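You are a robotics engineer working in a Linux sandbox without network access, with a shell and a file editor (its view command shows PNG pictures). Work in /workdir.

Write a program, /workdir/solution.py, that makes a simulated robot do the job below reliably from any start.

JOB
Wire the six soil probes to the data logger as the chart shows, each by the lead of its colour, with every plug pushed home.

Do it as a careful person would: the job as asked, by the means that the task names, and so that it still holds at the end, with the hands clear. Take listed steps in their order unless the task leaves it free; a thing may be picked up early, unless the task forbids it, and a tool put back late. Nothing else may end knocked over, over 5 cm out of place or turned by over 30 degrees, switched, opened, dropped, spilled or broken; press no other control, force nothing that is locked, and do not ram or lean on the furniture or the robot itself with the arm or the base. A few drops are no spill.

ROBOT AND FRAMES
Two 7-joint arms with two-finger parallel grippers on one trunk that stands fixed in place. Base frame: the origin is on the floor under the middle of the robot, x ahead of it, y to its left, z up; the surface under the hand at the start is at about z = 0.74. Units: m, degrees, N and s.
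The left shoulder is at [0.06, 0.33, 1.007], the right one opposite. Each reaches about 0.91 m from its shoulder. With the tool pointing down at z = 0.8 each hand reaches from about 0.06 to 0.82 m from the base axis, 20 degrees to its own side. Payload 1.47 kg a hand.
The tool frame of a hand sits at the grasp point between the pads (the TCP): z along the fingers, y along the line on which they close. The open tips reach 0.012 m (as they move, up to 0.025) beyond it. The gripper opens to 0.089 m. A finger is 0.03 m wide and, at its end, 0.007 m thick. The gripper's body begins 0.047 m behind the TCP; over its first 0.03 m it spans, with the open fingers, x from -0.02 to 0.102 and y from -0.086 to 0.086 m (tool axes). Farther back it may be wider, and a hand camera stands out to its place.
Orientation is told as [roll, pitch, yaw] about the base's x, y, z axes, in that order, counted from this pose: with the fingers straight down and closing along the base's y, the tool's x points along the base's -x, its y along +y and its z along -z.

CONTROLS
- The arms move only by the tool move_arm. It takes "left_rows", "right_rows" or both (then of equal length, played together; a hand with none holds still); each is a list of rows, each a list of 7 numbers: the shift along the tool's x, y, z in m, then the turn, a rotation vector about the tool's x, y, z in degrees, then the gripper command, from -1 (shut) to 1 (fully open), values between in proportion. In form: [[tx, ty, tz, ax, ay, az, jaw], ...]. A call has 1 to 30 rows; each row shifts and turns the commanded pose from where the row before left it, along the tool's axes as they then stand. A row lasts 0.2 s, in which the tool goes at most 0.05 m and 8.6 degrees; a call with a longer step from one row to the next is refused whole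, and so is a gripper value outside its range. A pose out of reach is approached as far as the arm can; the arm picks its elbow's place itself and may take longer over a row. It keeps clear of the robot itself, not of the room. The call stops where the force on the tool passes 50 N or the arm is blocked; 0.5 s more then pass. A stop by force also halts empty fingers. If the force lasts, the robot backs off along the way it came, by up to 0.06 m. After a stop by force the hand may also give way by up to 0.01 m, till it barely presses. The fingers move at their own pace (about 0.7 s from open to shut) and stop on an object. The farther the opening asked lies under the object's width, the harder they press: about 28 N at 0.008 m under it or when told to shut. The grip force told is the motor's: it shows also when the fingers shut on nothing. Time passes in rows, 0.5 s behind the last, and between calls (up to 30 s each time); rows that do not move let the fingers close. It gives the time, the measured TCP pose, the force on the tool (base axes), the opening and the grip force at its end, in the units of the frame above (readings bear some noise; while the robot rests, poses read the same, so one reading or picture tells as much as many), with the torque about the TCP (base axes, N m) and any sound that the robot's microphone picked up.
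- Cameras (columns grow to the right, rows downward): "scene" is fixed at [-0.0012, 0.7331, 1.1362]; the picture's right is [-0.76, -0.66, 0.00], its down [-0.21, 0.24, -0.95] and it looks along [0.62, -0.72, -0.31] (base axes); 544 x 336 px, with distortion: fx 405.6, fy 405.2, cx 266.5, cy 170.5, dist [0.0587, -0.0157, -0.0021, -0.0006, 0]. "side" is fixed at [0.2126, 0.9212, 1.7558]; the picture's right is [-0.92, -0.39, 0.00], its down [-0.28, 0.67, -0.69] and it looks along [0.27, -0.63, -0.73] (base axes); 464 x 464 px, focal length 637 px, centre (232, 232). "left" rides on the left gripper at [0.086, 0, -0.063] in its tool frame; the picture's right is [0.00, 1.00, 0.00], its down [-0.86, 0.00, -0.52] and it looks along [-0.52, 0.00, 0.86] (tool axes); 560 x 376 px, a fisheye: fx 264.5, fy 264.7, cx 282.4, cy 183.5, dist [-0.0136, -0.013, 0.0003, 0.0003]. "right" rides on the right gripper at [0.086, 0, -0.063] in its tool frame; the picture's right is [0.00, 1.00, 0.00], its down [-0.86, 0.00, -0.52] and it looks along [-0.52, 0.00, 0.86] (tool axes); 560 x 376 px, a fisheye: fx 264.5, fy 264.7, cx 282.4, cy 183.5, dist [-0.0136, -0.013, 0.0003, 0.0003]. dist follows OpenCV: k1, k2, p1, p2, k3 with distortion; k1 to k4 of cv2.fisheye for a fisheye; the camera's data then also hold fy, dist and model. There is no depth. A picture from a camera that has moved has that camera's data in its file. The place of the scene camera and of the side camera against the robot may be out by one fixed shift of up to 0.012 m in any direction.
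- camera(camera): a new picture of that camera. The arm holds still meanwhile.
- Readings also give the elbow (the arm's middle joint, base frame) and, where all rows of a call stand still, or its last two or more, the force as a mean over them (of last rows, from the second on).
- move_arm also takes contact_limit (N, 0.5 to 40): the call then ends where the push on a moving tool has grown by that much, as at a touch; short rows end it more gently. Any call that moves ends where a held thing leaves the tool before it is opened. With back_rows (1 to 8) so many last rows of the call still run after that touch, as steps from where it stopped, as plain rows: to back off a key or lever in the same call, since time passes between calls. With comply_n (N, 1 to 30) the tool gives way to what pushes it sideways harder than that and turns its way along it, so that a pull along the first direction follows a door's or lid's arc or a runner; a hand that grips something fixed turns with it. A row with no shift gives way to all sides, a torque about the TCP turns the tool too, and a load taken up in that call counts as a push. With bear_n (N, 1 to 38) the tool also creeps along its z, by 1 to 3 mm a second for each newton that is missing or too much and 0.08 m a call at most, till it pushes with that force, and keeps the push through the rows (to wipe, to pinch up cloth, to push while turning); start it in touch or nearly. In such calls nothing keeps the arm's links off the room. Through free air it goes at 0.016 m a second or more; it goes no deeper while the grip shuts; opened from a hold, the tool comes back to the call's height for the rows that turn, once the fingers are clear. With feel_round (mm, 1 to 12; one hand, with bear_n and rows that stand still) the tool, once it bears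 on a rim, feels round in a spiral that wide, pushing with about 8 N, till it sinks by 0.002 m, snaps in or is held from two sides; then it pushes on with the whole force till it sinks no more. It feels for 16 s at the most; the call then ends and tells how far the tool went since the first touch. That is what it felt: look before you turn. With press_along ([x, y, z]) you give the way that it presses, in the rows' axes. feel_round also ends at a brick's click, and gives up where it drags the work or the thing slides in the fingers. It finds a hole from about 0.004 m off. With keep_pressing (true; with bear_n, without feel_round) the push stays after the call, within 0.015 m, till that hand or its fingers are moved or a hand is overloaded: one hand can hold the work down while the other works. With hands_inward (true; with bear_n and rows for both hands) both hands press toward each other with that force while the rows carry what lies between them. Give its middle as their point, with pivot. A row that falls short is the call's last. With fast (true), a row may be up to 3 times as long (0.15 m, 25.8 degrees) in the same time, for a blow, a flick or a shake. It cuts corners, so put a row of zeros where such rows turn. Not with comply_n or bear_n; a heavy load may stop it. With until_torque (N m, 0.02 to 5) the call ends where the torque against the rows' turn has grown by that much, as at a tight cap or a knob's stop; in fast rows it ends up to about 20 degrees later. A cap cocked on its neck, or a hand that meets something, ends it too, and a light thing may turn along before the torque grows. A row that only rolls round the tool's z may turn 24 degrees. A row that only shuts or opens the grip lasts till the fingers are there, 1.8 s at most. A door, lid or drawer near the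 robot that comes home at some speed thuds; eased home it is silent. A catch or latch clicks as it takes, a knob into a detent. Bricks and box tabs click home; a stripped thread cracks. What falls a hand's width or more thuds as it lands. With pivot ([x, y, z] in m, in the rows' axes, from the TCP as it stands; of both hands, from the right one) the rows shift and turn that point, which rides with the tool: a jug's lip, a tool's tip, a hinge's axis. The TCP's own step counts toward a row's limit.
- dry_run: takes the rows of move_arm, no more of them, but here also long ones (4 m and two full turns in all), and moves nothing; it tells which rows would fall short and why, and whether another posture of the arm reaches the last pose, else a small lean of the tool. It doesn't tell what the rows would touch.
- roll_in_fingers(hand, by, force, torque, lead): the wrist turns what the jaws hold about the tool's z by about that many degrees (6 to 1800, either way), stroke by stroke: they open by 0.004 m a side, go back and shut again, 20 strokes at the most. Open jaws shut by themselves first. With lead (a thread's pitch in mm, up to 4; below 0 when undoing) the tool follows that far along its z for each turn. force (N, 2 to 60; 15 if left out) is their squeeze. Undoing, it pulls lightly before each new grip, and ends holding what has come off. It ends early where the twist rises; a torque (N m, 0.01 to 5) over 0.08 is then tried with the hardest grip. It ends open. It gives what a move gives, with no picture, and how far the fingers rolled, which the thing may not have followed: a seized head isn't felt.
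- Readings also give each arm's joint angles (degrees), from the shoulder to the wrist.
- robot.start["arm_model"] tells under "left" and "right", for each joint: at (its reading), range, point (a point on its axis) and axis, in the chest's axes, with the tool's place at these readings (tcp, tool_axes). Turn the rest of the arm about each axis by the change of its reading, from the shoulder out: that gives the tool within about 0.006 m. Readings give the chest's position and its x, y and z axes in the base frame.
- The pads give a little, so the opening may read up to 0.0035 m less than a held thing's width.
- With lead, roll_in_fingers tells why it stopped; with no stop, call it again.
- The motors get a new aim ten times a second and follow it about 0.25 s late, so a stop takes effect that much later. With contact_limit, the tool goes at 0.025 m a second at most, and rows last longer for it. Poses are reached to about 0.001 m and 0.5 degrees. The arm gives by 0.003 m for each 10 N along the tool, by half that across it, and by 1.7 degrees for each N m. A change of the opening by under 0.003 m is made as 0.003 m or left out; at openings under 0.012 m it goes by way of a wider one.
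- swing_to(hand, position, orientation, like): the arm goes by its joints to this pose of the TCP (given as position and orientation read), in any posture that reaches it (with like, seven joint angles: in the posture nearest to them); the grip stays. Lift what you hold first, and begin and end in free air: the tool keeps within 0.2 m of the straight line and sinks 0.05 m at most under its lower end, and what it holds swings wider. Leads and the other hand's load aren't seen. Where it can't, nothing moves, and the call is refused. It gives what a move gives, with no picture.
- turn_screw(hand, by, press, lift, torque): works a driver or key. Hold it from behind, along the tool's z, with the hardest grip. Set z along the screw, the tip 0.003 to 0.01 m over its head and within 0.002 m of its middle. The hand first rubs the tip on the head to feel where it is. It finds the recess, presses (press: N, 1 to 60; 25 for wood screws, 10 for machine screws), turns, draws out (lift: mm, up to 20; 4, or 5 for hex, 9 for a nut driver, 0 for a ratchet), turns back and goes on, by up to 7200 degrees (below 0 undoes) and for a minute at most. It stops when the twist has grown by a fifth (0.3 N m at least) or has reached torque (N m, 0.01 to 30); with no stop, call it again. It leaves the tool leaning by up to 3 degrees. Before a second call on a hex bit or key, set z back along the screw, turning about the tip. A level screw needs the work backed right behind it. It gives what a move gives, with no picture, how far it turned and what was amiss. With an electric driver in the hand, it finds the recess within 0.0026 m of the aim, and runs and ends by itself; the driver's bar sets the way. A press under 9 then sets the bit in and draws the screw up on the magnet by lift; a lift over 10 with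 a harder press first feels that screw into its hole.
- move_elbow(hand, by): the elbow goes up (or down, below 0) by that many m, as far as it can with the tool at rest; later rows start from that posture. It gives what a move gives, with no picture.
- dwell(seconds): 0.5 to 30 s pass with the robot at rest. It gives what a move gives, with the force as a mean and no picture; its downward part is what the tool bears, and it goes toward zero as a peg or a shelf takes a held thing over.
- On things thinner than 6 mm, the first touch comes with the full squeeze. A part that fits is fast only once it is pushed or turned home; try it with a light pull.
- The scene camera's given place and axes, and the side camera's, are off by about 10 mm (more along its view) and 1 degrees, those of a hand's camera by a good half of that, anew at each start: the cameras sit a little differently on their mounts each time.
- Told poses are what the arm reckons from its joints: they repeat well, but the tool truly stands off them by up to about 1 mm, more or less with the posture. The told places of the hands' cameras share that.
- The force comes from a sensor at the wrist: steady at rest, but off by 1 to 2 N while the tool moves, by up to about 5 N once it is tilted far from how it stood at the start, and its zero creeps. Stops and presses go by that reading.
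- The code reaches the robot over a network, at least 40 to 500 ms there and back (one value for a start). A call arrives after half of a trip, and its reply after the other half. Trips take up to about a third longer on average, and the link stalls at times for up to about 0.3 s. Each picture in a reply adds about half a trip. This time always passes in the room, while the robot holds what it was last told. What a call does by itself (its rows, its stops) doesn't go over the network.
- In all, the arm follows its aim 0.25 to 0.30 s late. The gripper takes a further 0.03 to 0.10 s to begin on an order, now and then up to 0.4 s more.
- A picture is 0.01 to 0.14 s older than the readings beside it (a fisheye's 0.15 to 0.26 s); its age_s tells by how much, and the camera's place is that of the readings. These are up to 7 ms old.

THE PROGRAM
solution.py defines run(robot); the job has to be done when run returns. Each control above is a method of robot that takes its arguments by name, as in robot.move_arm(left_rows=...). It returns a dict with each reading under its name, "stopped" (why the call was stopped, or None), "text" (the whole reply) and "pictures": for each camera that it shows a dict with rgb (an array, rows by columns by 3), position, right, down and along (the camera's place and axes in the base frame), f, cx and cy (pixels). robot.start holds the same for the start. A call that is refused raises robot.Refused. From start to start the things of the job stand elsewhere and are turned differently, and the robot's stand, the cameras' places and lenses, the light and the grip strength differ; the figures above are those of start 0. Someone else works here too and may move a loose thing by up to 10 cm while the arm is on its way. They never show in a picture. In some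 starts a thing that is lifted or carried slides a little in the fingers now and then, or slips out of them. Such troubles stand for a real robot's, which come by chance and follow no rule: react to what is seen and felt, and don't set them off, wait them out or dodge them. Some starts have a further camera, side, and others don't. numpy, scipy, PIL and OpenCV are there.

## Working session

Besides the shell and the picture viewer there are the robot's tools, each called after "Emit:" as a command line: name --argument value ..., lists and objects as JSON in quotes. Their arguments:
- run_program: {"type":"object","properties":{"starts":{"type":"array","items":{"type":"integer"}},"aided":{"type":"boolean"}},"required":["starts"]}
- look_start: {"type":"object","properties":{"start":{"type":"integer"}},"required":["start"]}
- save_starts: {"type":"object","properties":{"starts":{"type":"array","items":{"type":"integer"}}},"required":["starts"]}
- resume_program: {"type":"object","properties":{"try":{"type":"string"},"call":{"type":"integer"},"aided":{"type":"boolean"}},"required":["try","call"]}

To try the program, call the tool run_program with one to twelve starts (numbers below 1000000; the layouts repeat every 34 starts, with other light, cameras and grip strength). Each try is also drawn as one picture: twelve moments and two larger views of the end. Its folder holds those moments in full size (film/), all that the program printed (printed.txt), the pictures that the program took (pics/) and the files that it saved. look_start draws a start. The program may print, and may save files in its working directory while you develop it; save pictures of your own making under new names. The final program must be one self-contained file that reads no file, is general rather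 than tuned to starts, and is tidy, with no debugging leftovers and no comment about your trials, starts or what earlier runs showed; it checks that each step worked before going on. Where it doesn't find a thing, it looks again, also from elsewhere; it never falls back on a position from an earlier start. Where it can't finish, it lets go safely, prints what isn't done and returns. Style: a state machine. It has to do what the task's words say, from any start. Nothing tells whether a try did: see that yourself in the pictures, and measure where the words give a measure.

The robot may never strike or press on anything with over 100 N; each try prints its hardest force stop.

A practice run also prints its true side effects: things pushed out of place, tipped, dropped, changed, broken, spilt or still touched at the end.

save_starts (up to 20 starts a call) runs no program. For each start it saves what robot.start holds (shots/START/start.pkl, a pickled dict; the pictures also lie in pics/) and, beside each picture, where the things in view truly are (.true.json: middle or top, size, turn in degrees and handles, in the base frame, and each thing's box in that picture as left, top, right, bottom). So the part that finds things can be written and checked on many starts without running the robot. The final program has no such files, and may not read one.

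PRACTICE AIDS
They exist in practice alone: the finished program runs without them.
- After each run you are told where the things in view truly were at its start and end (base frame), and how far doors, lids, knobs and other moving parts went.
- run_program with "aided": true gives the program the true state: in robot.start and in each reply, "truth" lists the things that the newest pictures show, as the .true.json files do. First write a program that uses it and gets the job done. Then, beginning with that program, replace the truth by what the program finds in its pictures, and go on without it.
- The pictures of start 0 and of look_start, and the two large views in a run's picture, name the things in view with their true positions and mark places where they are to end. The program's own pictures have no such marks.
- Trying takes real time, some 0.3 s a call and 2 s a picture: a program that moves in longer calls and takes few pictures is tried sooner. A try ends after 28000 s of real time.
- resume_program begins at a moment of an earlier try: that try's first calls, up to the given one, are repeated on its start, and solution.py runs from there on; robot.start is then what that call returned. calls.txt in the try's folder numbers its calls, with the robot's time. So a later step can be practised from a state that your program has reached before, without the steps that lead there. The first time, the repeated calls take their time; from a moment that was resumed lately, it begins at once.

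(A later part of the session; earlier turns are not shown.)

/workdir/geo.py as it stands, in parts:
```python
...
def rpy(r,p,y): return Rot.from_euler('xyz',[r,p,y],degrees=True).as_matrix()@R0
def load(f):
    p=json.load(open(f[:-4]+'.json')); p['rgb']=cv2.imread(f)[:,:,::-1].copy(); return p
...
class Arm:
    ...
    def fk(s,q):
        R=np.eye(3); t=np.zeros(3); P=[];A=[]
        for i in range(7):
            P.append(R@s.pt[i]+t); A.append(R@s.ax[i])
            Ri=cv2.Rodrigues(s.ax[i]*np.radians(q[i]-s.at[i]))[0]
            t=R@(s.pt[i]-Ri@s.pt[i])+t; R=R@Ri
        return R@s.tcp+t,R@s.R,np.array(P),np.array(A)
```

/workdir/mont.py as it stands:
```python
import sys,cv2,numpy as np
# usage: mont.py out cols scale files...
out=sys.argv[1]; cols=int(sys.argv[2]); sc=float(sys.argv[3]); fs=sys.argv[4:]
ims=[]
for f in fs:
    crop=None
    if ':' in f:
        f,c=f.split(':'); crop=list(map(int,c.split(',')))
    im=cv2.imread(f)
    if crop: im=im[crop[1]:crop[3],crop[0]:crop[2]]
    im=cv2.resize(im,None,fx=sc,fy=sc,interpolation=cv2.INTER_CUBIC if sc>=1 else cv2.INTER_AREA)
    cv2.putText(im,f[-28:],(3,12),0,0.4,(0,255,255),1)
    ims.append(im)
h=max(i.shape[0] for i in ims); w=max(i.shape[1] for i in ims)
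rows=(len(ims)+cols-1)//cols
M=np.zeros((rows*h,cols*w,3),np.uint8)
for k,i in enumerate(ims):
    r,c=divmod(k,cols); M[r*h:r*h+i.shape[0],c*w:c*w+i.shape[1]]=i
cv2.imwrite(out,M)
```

```bash
cd /workdir; cat > t2.py <<'E'
from geo import *
s=pickle.load(open('shots/0/start.pkl','rb'))
A={h:Arm(s['arm_model'][h]) for h in ['left','right']}
def jac(a,q):
    p,R,P,X=a.fk(q); return p,R,np.vstack([np.cross(X,p-P).T,X.T]),P
def ik(a,q,p,R,it=60):
    q=np.array(q,float)
    for i in range(it):
        pp,RR,J,P=jac(a,q); e=np.r_[p-pp,Rot.from_matrix(R@RR.T).as_rotvec()]
        if np.linalg.norm(e)<1e-4: return q,True
        d=J.T@np.linalg.solve(J@J.T+1e-4*np.eye(6),e); d*=min(1,0.3/np.abs(d).max()); q+=np.degrees(d)
    return q,False
def manifold(a,q,p,R):
    out=[]
    q,ok=ik(a,q,p,R,200)
    if not ok: return out
    for sg in (1,-1):
        qq=q.copy(); prev=None
        for k in range(120):
            pp,RR,J,P=jac(a,qq); n=np.linalg.svd(J)[2][-1]
            if prev is None: n=n*sg*np.sign(n[0])
            elif n@prev<0: n=-n
            prev=n; qq,ok=ik(a,qq+3*n,p,R)
            if not ok: break
            if not all(a.rng[i,0]<=qq[i]<=a.rng[i,1] for i in (1,3,5)): break
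            if P[3][2]<0.95: break
            out.append((qq.copy(),P[3]))
    return out
for h,pts in (('left',[(0.35,0.1),(0.35,0.3),(0.45,0.1),(0.45,0.3),(0.55,0.1),(0.55,0.3),(0.63,0.1),(0.63,0.3),(0.67,0.15),(0.67,0.3),(0.66,0.45),(0.72,0.1),(0.72,0.25)]),('right',[(0.53,-0.02),(0.72,-0.02),(0.66,0.12)])):
  for x,y in pts:
    for pitch in (0,-15):
        m=manifold(A[h],A[h].at,np.array([x,y,0.80 if x>0.65 else 0.765]),rpy(0,pitch,0))
        if not m: print(h,x,y,pitch,'none'); continue
        q=np.array([k[0] for k in m]); i,j=q[:,6].argmin(),q[:,6].argmax()
        print(h,x,y,pitch,'q7 range',q[i,6].round(),q[j,6].round(),'elbows',m[i][1].round(2),m[j][1].round(2))
E
python3 t2.py
```

```text
left 0.35 0.1 0 q7 range -195.0 -88.0 elbows [-0.07  0.06  1.01] [0.29 0.52 1.01]
left 0.35 0.1 -15 q7 range -191.0 -76.0 elbows [-0.12  0.11  1.1 ] [0.25 0.46 1.2 ]
left 0.35 0.3 0 q7 range -229.0 -119.0 elbows [0.02 0.04 1.04] [0.08 0.63 1.01]
left 0.35 0.3 -15 q7 range -234.0 -111.0 elbows [0.02 0.17 1.26] [0.06 0.47 1.27]
left 0.45 0.1 0 q7 range -199.0 -100.0 elbows [0.03 0.03 1.01] [0.3  0.5  1.01]
left 0.45 0.1 -15 q7 range -199.0 -88.0 elbows [-0.02  0.05  1.08] [0.27 0.46 1.17]
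left 0.45 0.3 0 q7 range -229.0 -123.0 elbows [0.12 0.04 1.01] [0.16 0.61 1.01]
left 0.45 0.3 -15 q7 range -235.0 -114.0 elbows [0.09 0.1  1.2 ] [0.13 0.54 1.21]
left 0.55 0.1 0 q7 range -199.0 -111.0 elbows [0.13 0.04 1.01] [0.33 0.46 1.02]
left 0.55 0.1 -15 q7 range -201.0 -101.0 elbows [0.08 0.04 1.06] [0.3  0.46 1.12]
left 0.55 0.3 0 q7 range -224.0 -129.0 elbows [0.2  0.07 1.02] [0.23 0.58 1.01]
left 0.55 0.3 -15 q7 range -231.0 -121.0 elbows [0.16 0.08 1.13] [0.2  0.56 1.14]
left 0.63 0.1 0 q7 range -194.0 -122.0 elbows [0.21 0.07 1.01] [0.34 0.42 1.01]
left 0.63 0.1 -15 q7 range -199.0 -111.0 elbows [0.15 0.05 1.04] [0.33 0.43 1.09]
left 0.63 0.3 0 q7 range -218.0 -136.0 elbows [0.25 0.1  1.01] [0.28 0.54 1.01]
left 0.63 0.3 -15 q7 range -225.0 -128.0 elbows [0.22 0.09 1.09] [0.24 0.55 1.1 ]
left 0.67 0.15 0 q7 range -197.0 -130.0 elbows [0.25 0.1  1.02] [0.34 0.42 1.02]
left 0.67 0.15 -15 q7 range -203.0 -120.0 elbows [0.19 0.07 1.04] [0.32 0.46 1.08]
left 0.67 0.3 0 q7 range -214.0 -140.0 elbows [0.28 0.13 1.02] [0.3  0.51 1.02]
left 0.67 0.3 -15 q7 range -221.0 -132.0 elbows [0.24 0.1  1.06] [0.26 0.54 1.08]
left 0.66 0.45 0 q7 range -228.0 -155.0 elbows [0.32 0.19 1.02] [0.25 0.56 1.02]
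left 0.66 0.45 -15 q7 range -237.0 -149.0 elbows [0.29 0.16 1.08] [0.2  0.59 1.06]
left 0.72 0.1 0 q7 range -183.0 -138.0 elbows [0.3  0.15 1.02] [0.36 0.32 1.02]
left 0.72 0.1 -15 q7 range -192.0 -125.0 elbows [0.23 0.09 1.03] [0.35 0.39 1.05]
left 0.72 0.25 0 q7 range -203.0 -144.0 elbows [0.3  0.16 1.03] [0.34 0.44 1.02]
left 0.72 0.25 -15 q7 range -211.0 -133.0 elbows [0.26 0.11 1.04] [0.31 0.49 1.06]
right 0.53 -0.02 0 q7 range -188.0 -105.0 elbows [ 0.1  -0.04  1.02] [ 0.35 -0.4   1.02]
right 0.53 -0.02 -15 q7 range -189.0 -94.0 elbows [ 0.05 -0.03  1.03] [ 0.33 -0.4   1.11]
right 0.72 -0.02 0 none
right 0.72 -0.02 -15 q7 range -181.0 -123.0 elbows [ 0.24 -0.09  1.01] [ 0.35 -0.32  1.05]
right 0.66 0.12 0 none
right 0.66 0.12 -15 q7 range -162.0 -117.0 elbows [ 0.22 -0.08  1.01] [ 0.33 -0.21  1.04]
```

```bash
cd /workdir
cat > xb.py <<'E'
import numpy as np, time, pickle
from geo import *
class B:
    def __init__(s,robot): s.r=robot; s.last=robot.start; s.jaw={'left':1,'right':1}; s.log=[]
    def pose(s,h): return np.array(s.last[h+'_position']), rpy(*s.last[h+'_orientation'])
    def rows(s,h,p,R,step=0.04,ang=8,start=None):
        p0,Ra=start or s.pose(h); rv=Rot.from_matrix(Ra.T@R).as_rotvec()
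        n=int(max(1,np.ceil(np.linalg.norm(p-p0)/step),np.ceil(np.degrees(np.linalg.norm(rv))/ang)))
        out=[]
        for i in range(n):
            Ri=Ra@Rot.from_rotvec(rv*i/n).as_matrix()
            out.append(list(Ri.T@(p-p0)/n)+list(np.degrees(rv)/n)+[s.jaw[h]])
        return [[float(x) for x in r] for r in out]
    def do(s,h,rows,**k):
        s.last=L=s.r.move_arm(**{h+'_rows':rows},**k)
        print(h[0],L[h+'_position'],L[h+'_orientation'],'q',np.round(L[h+'_joint angles']).astype(int).tolist(),'F',L[h+'_contact_force'],L[h+'_wrist_torque'],'gap',L[h+'_finger_gap'],L[h+'_finger_force'],L['stopped'],L['time_s'])
        for l in L['text'].split('\n'):
            if not l.startswith(('left_','right_','chest','time_s')) and 'joints allow' not in l: print('   >>',l)
        return L
    def go(s,h,p,R,step=0.04,**k): return s.do(h,s.rows(h,np.array(p),R,step),**k)
    def spin(s,h,deg):
        n=int(np.ceil(abs(deg)/23)); return s.do(h,[[0,0,0,0,0,-deg/n,s.jaw[h]]]*n)
    def grip(s,h,gap):
        s.jaw[h]=gap/0.0888*2-1; return s.do(h,[[0,0,0,0,0,0,s.jaw[h]]])
    def cam(s,c):
        r=s.r.camera(camera=c); s.log.append((r,s.last)); return r
    def save(s): pickle.dump(s.log,open('log.pkl','wb'))
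E
cat > solution.py <<'E'
import sys; sys.path.insert(0,'/workdir')
from xb import *
def run(robot):
    b=B(robot); h='left'
    b.go('right',[0.35,-0.35,1.0],rpy(0,0,-20))
    b.go(h,[0.529,0.284,0.90],rpy(0,0,0))
    b.spin(h,257)
    b.grip(h,0.028)
    b.go(h,[0.529,0.284,0.80],rpy(0,0,257)); b.cam(h)
    b.go(h,[0.5295,0.287,0.775],rpy(0,0,257))
    b.go(h,[0.5295,0.287,0.745],rpy(0,0,257),step=0.002,contact_limit=4); b.cam(h)
    p,R=b.pose(h)
    b.go(h,p+[0,0,0.002],R)
    b.grip(h,0.0); b.cam(h)
    b.go(h,p+[0,0,0.08],R); b.cam(h); b.cam('scene')
    b.go(h,[0.58,0.355,0.83],rpy(0,0,13)); b.cam(h); b.cam('scene')
    b.go(h,[0.63,0.368,0.808],rpy(0,0,13)); b.cam(h); b.cam('scene')
    b.save()
E
```

```text
(no output)
```

Emit:
run_program --starts '[0]'

```text
start 0: the program ran to its end; ended at 27 s after 21 calls; force stops 0; side effects: yellow lead a is still touched; picture: runs/004_start0/film.png
truly, at the start (base frame, m): probe lead middle [0.404, 0.375, 0.74]; probe plug middle [0.433, 0.2, 0.746], turned -166.0 degrees; probe plug middle [0.465, 0.25, 0.747], turned -176.0 degrees; probe lead middle [0.588, 0.433, 0.742]; probe plug middle [0.529, 0.284, 0.746], turned 105.0 degrees; probe plug middle [0.566, 0.274, 0.746], turned 48.0 degrees; probe lead middle [0.492, 0.281, 0.744]; probe plug middle [0.523, 0.131, 0.746], turned 22.0 degrees; probe plug middle [0.563, 0.129, 0.746], turned 23.0 degrees; probe lead middle [0.423, -0.098, 0.742]; probe plug middle [0.425, 0.063, 0.746], turned 0.0 degrees; probe plug middle [0.463, 0.058, 0.746], turned 165.0 degrees; probe lead middle [0.551, -0.173, 0.743]; probe plug middle [0.515, -0.012, 0.746], turned 10.0 degrees; probe plug middle [0.538, -0.018, 0.746], turned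 9.0 degrees; probe lead middle [0.58, -0.108, 0.746]
truly, at the end (base frame, m): probe lead middle [0.404, 0.375, 0.74]; probe plug middle [0.433, 0.2, 0.746], turned -166.0 degrees; probe plug middle [0.465, 0.25, 0.747], turned -176.0 degrees; probe lead middle [0.546, 0.438, 0.754]; probe plug middle [0.581, 0.349, 0.807], turned 105.0 degrees; probe plug middle [0.566, 0.274, 0.747], turned 1.0 degrees; probe lead middle [0.493, 0.281, 0.744]; probe plug middle [0.523, 0.131, 0.747], turned 22.0 degrees; probe plug middle [0.563, 0.129, 0.747], turned 23.0 degrees; probe lead middle [0.423, -0.098, 0.742]; probe plug middle [0.425, 0.063, 0.746], turned 0.0 degrees; probe plug middle [0.463, 0.058, 0.746], turned 165.0 degrees; probe lead middle [0.551, -0.173, 0.743]; probe plug middle [0.515, -0.012, 0.746], turned 10.0 degrees; probe plug middle [0.538, -0.018, 0.746], turned 9.0 degrees; probe lead middle [0.58, -0.108, 0.746]
r [0.3496, -0.3502, 0.9998] [0.1, 0.2, -19.8] q [13, -38, -14, 144, -8, 74, -156] F [-0.1, 0.0, -0.1] [0.0, 0.0, 0.0] gap 0.0888 0.3 None 2.3
l [0.5288, 0.2837, 0.9] [0.0, 0.3, 0.0] q [112, -22, -101, 122, -26, 57, -155] F [0.0, 0.7, 0.2] [-0.09, 0.0, 0.0] gap 0.0888 0.0 None 4.5
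l [0.5293, 0.2833, 0.9] [0.1, -0.2, -102.6] q [140, -7, -133, 123, -6, 53, 88] F [-0.1, 0.0, 0.0] [0.0, 0.0, 0.0] gap 0.0888 0.0 None 7.8
l [0.529, 0.2834, 0.9001] [0.0, -0.2, -102.8] q [140, -7, -133, 123, -6, 53, 87] F [0.4, -0.1, -0.3] [0.03, 0.07, 0.0] gap 0.0276 0.0 None 9.2
l [0.5294, 0.2845, 0.7994] [-0.1, 0.2, -103.3] q [146, -20, -140, 127, -21, 39, 98] F [-0.3, 0.1, -0.2] [-0.01, -0.04, 0.0] gap 0.0276 0.0 None 10.7
l [0.5295, 0.2863, 0.7757] [0.1, 0.2, -102.8] q [147, -24, -142, 127, -26, 36, 101] F [-0.1, 0.4, -0.1] [-0.05, -0.02, 0.0] gap 0.0276 0.1 None 12.2
l [0.5298, 0.2873, 0.7687] [0.0, 0.2, -102.8] q [147, -25, -143, 127, -27, 35, 102] F [0.2, 0.3, 1.1] [0.0, 0.06, -0.01] gap 0.0276 0.1 stopped in row 6 (left hand): the force on the tool changed by as much as was asked; the commanded pose now lies on the row's line, as far along as the tool got 14.3
   >> stopped in row 6 (left hand): the force on the tool changed by as much as was asked; the commanded pose now lies on the row's line, as far along as the tool got
l [0.5291, 0.287, 0.7698] [0.1, 0.2, -102.8] q [147, -25, -142, 127, -27, 35, 102] F [0.0, 0.0, -0.3] [0.01, 0.0, 0.0] gap 0.0276 0.0 None 15.8
l [0.5294, 0.2872, 0.7699] [0.1, 0.2, -102.8] q [147, -25, -142, 127, -27, 35, 102] F [0.1, -0.2, -0.2] [0.03, 0.02, 0.0] gap 0.0127 27.8 None 17.3
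l [0.5298, 0.2868, 0.8494] [-0.2, -0.1, -102.8] q [138, -14, -132, 126, -15, 46, 93] F [-0.2, 0.5, -0.4] [-0.07, -0.02, -0.01] gap 0.0127 28.0 None 19.2
l [0.5737, 0.3479, 0.8321] [-0.6, -0.3, -3.1] q [173, -18, -175, 117, -1, 44, 176] F [-0.1, 0.7, -0.2] [-0.1, -0.03, 0.0] gap 0.0127 27.7 None 23.7
   >> left hand out of reach, approached as far as the arm can: row 14 (row 14: joint 1, 3, 7 at its end (1 is at the shoulder); short by 0.005 m and 8.0 degrees)
l [0.577, 0.3498, 0.8307] [-1.1, -0.5, -2.6] q [172, -19, -175, 117, -1, 44, 175] F [0.4, -0.2, -0.2] [0.02, 0.05, 0.0] gap 0.0127 28.2 None 25.7
   >> left hand out of reach, approached as far as the arm can: row 1 (row 1: joint 3, 7 at its end (1 is at the shoulder); short by 0.017 m and 5.0 degrees)
```

```bash
cd /workdir; ls runs/004_start0/pics/*.png | tail -9; python3 mont.py v/a.png 3 1.1 $(ls runs/004_start0/pics/*.png | tail -9 | head -7 | sed 5d)
```

```text
runs/004_start0/pics/007_left.png
runs/004_start0/pics/011_left.png
runs/004_start0/pics/014_left.png
runs/004_start0/pics/016_left.png
runs/004_start0/pics/018_scene.png
runs/004_start0/pics/020_left.png
runs/004_start0/pics/021_scene.png
runs/004_start0/pics/023_left.png
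runs/004_start0/pics/024_scene.png
```

View /workdir/v/a.png

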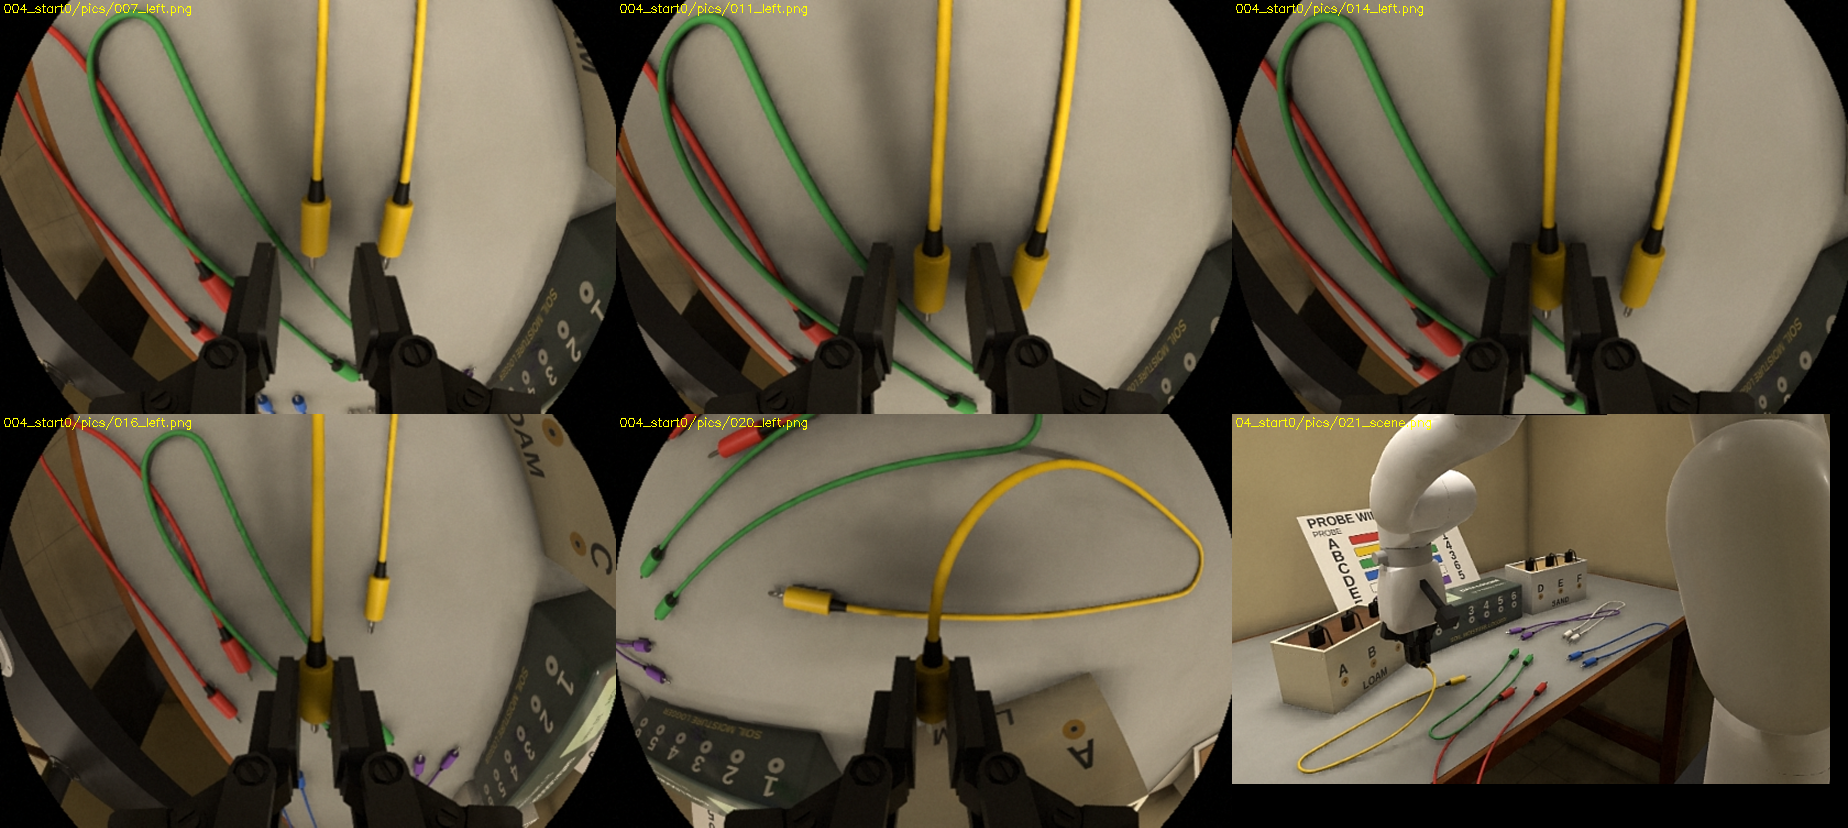

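```bash
cd /workdir; cat > solution.py <<'E'
import sys; sys.path.insert(0,'/workdir')
from xb import *
import io, contextlib
def run(robot):
  b=B(robot)
  with contextlib.redirect_stdout(open('out.txt','w')):
    for h,s in (('left',1),('right',-1)):
        b.last=robot.swing_to(hand=h,position=[0.36,0.42*s,1.0],orientation=[0,0,40*s],like=[-15,-15,0,140,0,60,-150]); print(b.last['text'])
    for h,s in (('right',-1),('left',1)):
        for p,pi,ya in (([0.48,0.28,0.95],-25,15),([0.50,0.26,0.89],-15,-25),([0.48,0.04,0.95],-25,0),([0.48,0.0,1.0],-55,0),([0.50,0.02,0.89],-15,40),([0.50,0.15,0.88],0,0)):
            b.go(h,[p[0],p[1]*s+0.04,p[2]],rpy(0,pi,ya*s)); b.cam(h)
        b.go(h,[0.36,0.42*s,1.0],rpy(0,0,40*s))
    b.save()
E
```

```text
(no output)
```

Emit:
run_program --starts '[0,15,29]'

```text
start 0: the program ran to its end; ended at 41 s after 28 calls; force stops 0; side effects: none; picture: runs/005_start0/film.png
truly, at the start (base frame, m): probe lead middle [0.404, 0.375, 0.74]; probe plug middle [0.433, 0.2, 0.746], turned -166.0 degrees; probe plug middle [0.465, 0.25, 0.747], turned -176.0 degrees; probe lead middle [0.588, 0.433, 0.742]; probe plug middle [0.529, 0.284, 0.746], turned 105.0 degrees; probe plug middle [0.566, 0.274, 0.746], turned 48.0 degrees; probe lead middle [0.492, 0.281, 0.744]; probe plug middle [0.523, 0.131, 0.746], turned 22.0 degrees; probe plug middle [0.563, 0.129, 0.746], turned 23.0 degrees; probe lead middle [0.423, -0.098, 0.742]; probe plug middle [0.425, 0.063, 0.746], turned 0.0 degrees; probe plug middle [0.463, 0.058, 0.746], turned 165.0 degrees; probe lead middle [0.551, -0.173, 0.743]; probe plug middle [0.515, -0.012, 0.746], turned 10.0 degrees; probe plug middle [0.538, -0.018, 0.746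], turned 9.0 degrees; probe lead middle [0.58, -0.108, 0.746]
truly, at the end (base frame, m): probe lead middle [0.404, 0.375, 0.74]; probe plug middle [0.433, 0.2, 0.746], turned -166.0 degrees; probe plug middle [0.465, 0.25, 0.747], turned -176.0 degrees; probe lead middle [0.588, 0.433, 0.742]; probe plug middle [0.529, 0.284, 0.746], turned 105.0 degrees; probe plug middle [0.566, 0.274, 0.746], turned 48.0 degrees; probe lead middle [0.492, 0.281, 0.744]; probe plug middle [0.523, 0.131, 0.746], turned 22.0 degrees; probe plug middle [0.563, 0.129, 0.746], turned 23.0 degrees; probe lead middle [0.423, -0.098, 0.742]; probe plug middle [0.425, 0.063, 0.746], turned 0.0 degrees; probe plug middle [0.463, 0.058, 0.746], turned 165.0 degrees; probe lead middle [0.551, -0.173, 0.743]; probe plug middle [0.515, -0.012, 0.746], turned 10.0 degrees; probe plug middle [0.538, -0.018, 0.746], turned 9.0 degrees; probe lead middle [0.58, -0.108, 0.746]

start 15: the program ran to its end; ended at 35 s after 28 calls; force stops 0; side effects: none; picture: runs/005_start15/film.png
truly, at the start (base frame, m): probe lead middle [0.426, 0.296, 0.725]; probe plug middle [0.506, 0.16, 0.747], turned -141.0 degrees; probe plug middle [0.534, 0.184, 0.747], turned -141.0 degrees; probe lead middle [0.546, 0.185, 0.745]; probe plug middle [0.518, 0.03, 0.747], turned 174.0 degrees; probe plug middle [0.556, 0.027, 0.746], turned 8.0 degrees; probe lead middle [0.629, 0.169, 0.742]; probe plug middle [0.611, 0.009, 0.746], turned 170.0 degrees; probe plug middle [0.649, 0.01, 0.746], turned 11.0 degrees; probe lead middle [0.535, -0.313, 0.742]; probe plug middle [0.505, -0.154, 0.746], turned 13.0 degrees; probe plug middle [0.543, -0.152, 0.746], turned 22.0 degrees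; probe lead middle [0.575, -0.244, 0.742]; probe plug middle [0.559, -0.081, 0.746], turned 17.0 degrees; probe plug middle [0.595, -0.093, 0.746], turned 151.0 degrees; probe lead middle [0.642, -0.224, 0.742]
truly, at the end (base frame, m): probe lead middle [0.426, 0.296, 0.725]; probe plug middle [0.506, 0.16, 0.747], turned -141.0 degrees; probe plug middle [0.534, 0.184, 0.747], turned -141.0 degrees; probe lead middle [0.546, 0.185, 0.745]; probe plug middle [0.518, 0.03, 0.747], turned 174.0 degrees; probe plug middle [0.556, 0.027, 0.746], turned 8.0 degrees; probe lead middle [0.629, 0.169, 0.742]; probe plug middle [0.611, 0.009, 0.746], turned 170.0 degrees; probe plug middle [0.649, 0.01, 0.746], turned 11.0 degrees; probe lead middle [0.535, -0.313, 0.742]; probe plug middle [0.505, -0.154, 0.746], turned 13.0 degrees; probe plug middle [0.543, -0.152, 0.746], turned 22.0 degrees; probe lead middle [0.575, -0.244, 0.742]; probe plug middle [0.559, -0.081, 0.746], turned 17.0 degrees; probe plug middle [0.595, -0.093, 0.746], turned 151.0 degrees; probe lead middle [0.642, -0.224, 0.742]

start 29: the program ran to its end; ended at 37 s after 28 calls; force stops 0; side effects: none; picture: runs/005_start29/film.png
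truly, at the start (base frame, m): probe lead middle [0.387, 0.315, 0.744]; probe plug middle [0.321, 0.168, 0.746], turned 4.0 degrees; probe plug middle [0.361, 0.156, 0.746], turned 19.0 degrees; probe lead middle [0.466, 0.474, 0.743]; probe plug middle [0.433, 0.317, 0.747], turned -45.0 degrees; probe plug middle [0.471, 0.314, 0.746], turned 132.0 degrees; probe lead middle [0.38, 0.313, 0.744]; probe plug middle [0.433, 0.164, 0.746], turned -158.0 degrees; probe plug middle [0.469, 0.177, 0.746], turned -158.0 degrees; probe lead middle [0.377, -0.094, 0.743]; probe plug middle [0.337, 0.068, 0.746], turned -172.0 degrees; probe plug middle [0.375, 0.06, 0.746], turned 6.0 degrees; probe lead middle [0.446, -0.118, 0.742]; probe plug middle [0.419, 0.041, 0.746], turned 127.0 degrees; probe plug middle [0.456, 0.043, 0.746], turned 25.0 degrees; probe lead middle [0.52, -0.099, 0.742]
truly, at the end (base frame, m): probe lead middle [0.387, 0.315, 0.744]; probe plug middle [0.321, 0.168, 0.746], turned 4.0 degrees; probe plug middle [0.361, 0.156, 0.746], turned 19.0 degrees; probe lead middle [0.466, 0.474, 0.743]; probe plug middle [0.433, 0.317, 0.747], turned -45.0 degrees; probe plug middle [0.471, 0.314, 0.746], turned 132.0 degrees; probe lead middle [0.38, 0.313, 0.744]; probe plug middle [0.433, 0.164, 0.746], turned -158.0 degrees; probe plug middle [0.469, 0.177, 0.746], turned -158.0 degrees; probe lead middle [0.377, -0.094, 0.743]; probe plug middle [0.337, 0.068, 0.746], turned -172.0 degrees; probe plug middle [0.375, 0.06, 0.746], turned 6.0 degrees; probe lead middle [0.446, -0.118, 0.742]; probe plug middle [0.419, 0.041, 0.746], turned 127.0 degrees; probe plug middle [0.456, 0.043, 0.746], turned 25.0 degrees; probe lead middle [0.52,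 -0.099, 0.742]
```

```bash
cd /workdir; grep -E "^(l|r) |>>|angles" runs/005_start15/out.txt | cut -c1-110; python3 mont.py v/a.png 4 0.85 $(ls runs/005_start15/pics/*_right.png | tail -6) $(ls runs/005_start29/pics/*_left.png | tail -6)
```

```text
left_joint angles: [4.3, -34.0, -17.4, 140.7, -9.9, 72.4, -147.4]
right_joint angles: [82.9, -20.9, -49.4, 117.2, -16.3, 77.2, -140.7]
left_joint angles: [4.3, -34.0, -17.3, 140.7, -9.9, 72.4, -146.9]
right_joint angles: [4.1, -34.0, -17.2, 140.7, -9.8, 72.4, -147.3]
r [0.4805, -0.2396, 0.9492] [-0.4, -24.7, -15.1] q [14, -19, 2, 147, -23, 33, -132] F [0.4, 0.2, 0.4] [-0.02, 
r [0.5006, -0.2196, 0.8913] [-0.2, -15.4, 25.5] q [84, -17, -72, 141, -24, 31, -175] F [0.0, 0.3, 0.1] [-0.03,
r [0.4799, -0.0004, 0.9497] [0.1, -24.9, -0.6] q [89, 3, -47, 124, -24, 38, -120] F [0.6, 0.2, 0.3] [-0.03, 0.
r [0.4801, 0.0404, 1.0001] [0.4, -55.0, -0.2] q [94, 0, -42, 126, -76, 41, -72] F [0.6, 0.3, 0.8] [-0.02, 0.12
r [0.5003, 0.0199, 0.8904] [0.1, -15.1, -39.5] q [74, 24, -35, 105, -2, 52, -97] F [-0.4, 0.1, 0.0] [-0.01, -0
r [0.4986, -0.1106, 0.8807] [0.1, 0.3, 0.0] q [54, 11, -29, 120, 7, 51, -159] F [-0.2, 0.1, -0.5] [0.0, -0.02,
r [0.3594, -0.4186, 1.0014] [-0.3, -0.4, -40.4] q [29, -42, -35, 140, -24, 77, -133] F [0.1, 0.3, -0.1] [-0.04
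l [0.4802, 0.3196, 0.9508] [0.1, -25.0, 14.9] q [11, -23, -8, 150, -22, 30, -145] F [-0.1, 0.0, 0.1] [-0.01, -
l [0.5, 0.3004, 0.889] [0.0, -15.2, -25.3] q [79, -29, -77, 141, -38, 37, -176] F [-0.1, -0.4, 0.2] [0.05, -0.
l [0.4799, 0.0794, 0.9499] [0.0, -25.0, 0.3] q [86, -11, -50, 134, -38, 38, -117] F [-0.1, 0.5, 0.2] [-0.07, -
l [0.4802, 0.0397, 0.9993] [0.5, -55.1, -0.6] q [78, -13, -32, 138, -85, 41, -72] F [-0.5, -0.1, -0.1] [-0.02,
l [0.4999, 0.0598, 0.8905] [-0.1, -15.0, 40.0] q [70, 14, -35, 118, -9, 47, -98] F [-0.1, -0.1, 0.1] [0.01, -0
l [0.4992, 0.1894, 0.88] [-0.3, 0.1, 0.0] q [51, 6, -34, 126, 5, 49, -166] F [0.0, -0.5, -0.1] [0.07, -0.01, 0
l [0.3609, 0.4199, 1.0005] [0.0, -0.1, 40.1] q [28, -41, -35, 140, -23, 77, -134] F [0.1, -0.1, -0.2] [0.02, 0
```

View /workdir/v/a.png

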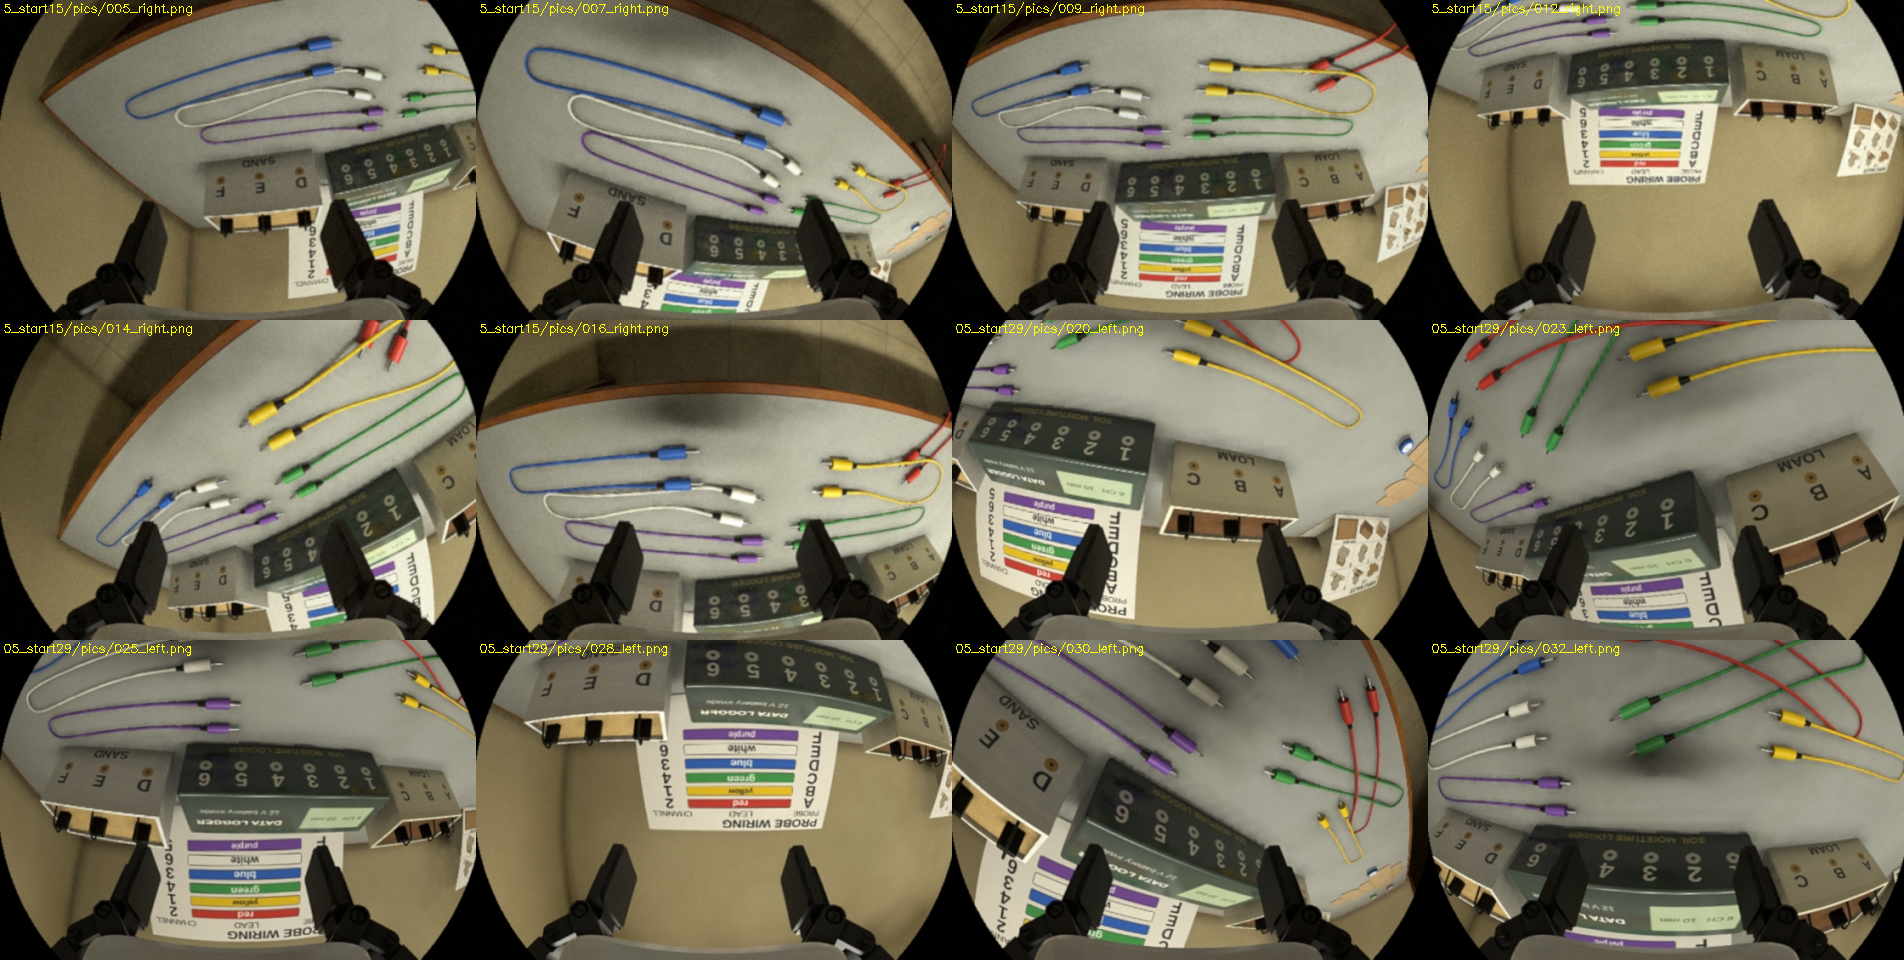

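```bash
cd /workdir; cat > cam.py <<'E'
import numpy as np, cv2, pickle
from scipy.spatial.transform import Rotation as Rot
class View:
    """A hand camera's picture with its pose; `fix` is the correction of the camera's mount."""
    def __init__(self, pic, fix=None):
        self.rgb=np.asarray(pic['rgb']); self.img=self.rgb.astype(np.float32)
        self.told_R=np.column_stack([pic['right'],pic['down'],pic['along']]); self.told_p=np.array(pic['position'],float)
        self.f=np.array([pic['f'],pic.get('fy',pic['f'])]); self.c=np.array([pic['cx'],pic['cy']]); self.k=np.array(pic['dist'],float)
        self.mount(np.zeros(6) if fix is None else fix)
    def mount(self,fix):
        self.p=self.told_p+self.told_R@fix[:3]; self.R=self.told_R@Rot.from_rotvec(fix[3:]).as_matrix()
    def _bend(self,t):
        s=t*t; k=self.k; return t*(1+s*(k[0]+s*(k[1]+s*(k[2]+s*k[3]))))
    def pixel(self,P):
        q=(np.asarray(P)-self.p)@self.R; r=np.hypot(q[...,0],q[...,1])+1e-12
        return q[...,:2]*(self._bend(np.arctan2(r,q[...,2]))/r)[...,None]*self.f+self.c
    def ray(self,uv):
        m=(np.asarray(uv,float)-self.c)/self.f; d=np.linalg.norm(m,axis=-1)+1e-12; t=d.copy()
        for _ in range(8): t=t+d-self._bend(t)
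        return np.concatenate([m*(np.sin(t)/d)[...,None],np.cos(t)[...,None]],-1)@self.R.T
    def hit(self,uv,o,n):
        d=self.ray(uv); return self.p+d*(((np.asarray(o)-self.p)@n)/(d@n))[...,None]
    def sample(self,P,img=None):
        uv=self.pixel(P).astype(np.float32); return cv2.remap(self.img if img is None else img,uv[...,0],uv[...,1],cv2.INTER_LINEAR)
def grid(o,a,b,ua,ub):
    return np.asarray(o)+ua[None,:,None]*np.asarray(a)+ub[:,None,None]*np.asarray(b)
def views(run):
    out=[]
    for r,last in pickle.load(open(f'runs/{run}/log.pkl','rb')):
        for h,p in r['pictures'].items():
            if h in('left','right'): v=View(p); v.hand=h; v.last=last; out.append(v)
    return out
E
cat > t3.py <<'E'
from cam import *
ims=[]
for run,x,idx in (('005_start0',0.685,(0,2,6)),('005_start15',0.73,(0,2,6)),('005_start29',0.6,(2,7))):
    V=views(run)
    for i in idx:
        v=V[i]; y0=v.p[1]
        ims.append(v.sample(grid([x,y0,0.79],[0,-1,0],[0,0,-1],np.arange(-.3,.3,.0005),np.arange(-.05,.035,.0005))))
cv2.imwrite('v/a.png',np.clip(np.vstack(ims)[:,:,::-1]*1.5,0,255))
E
python3 t3.py
```

```text
[ WARN:0@0.733] global loadsave.cpp:1063 imwrite_ Unsupported depth image for selected encoder is fallbacked to CV_8U.
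```

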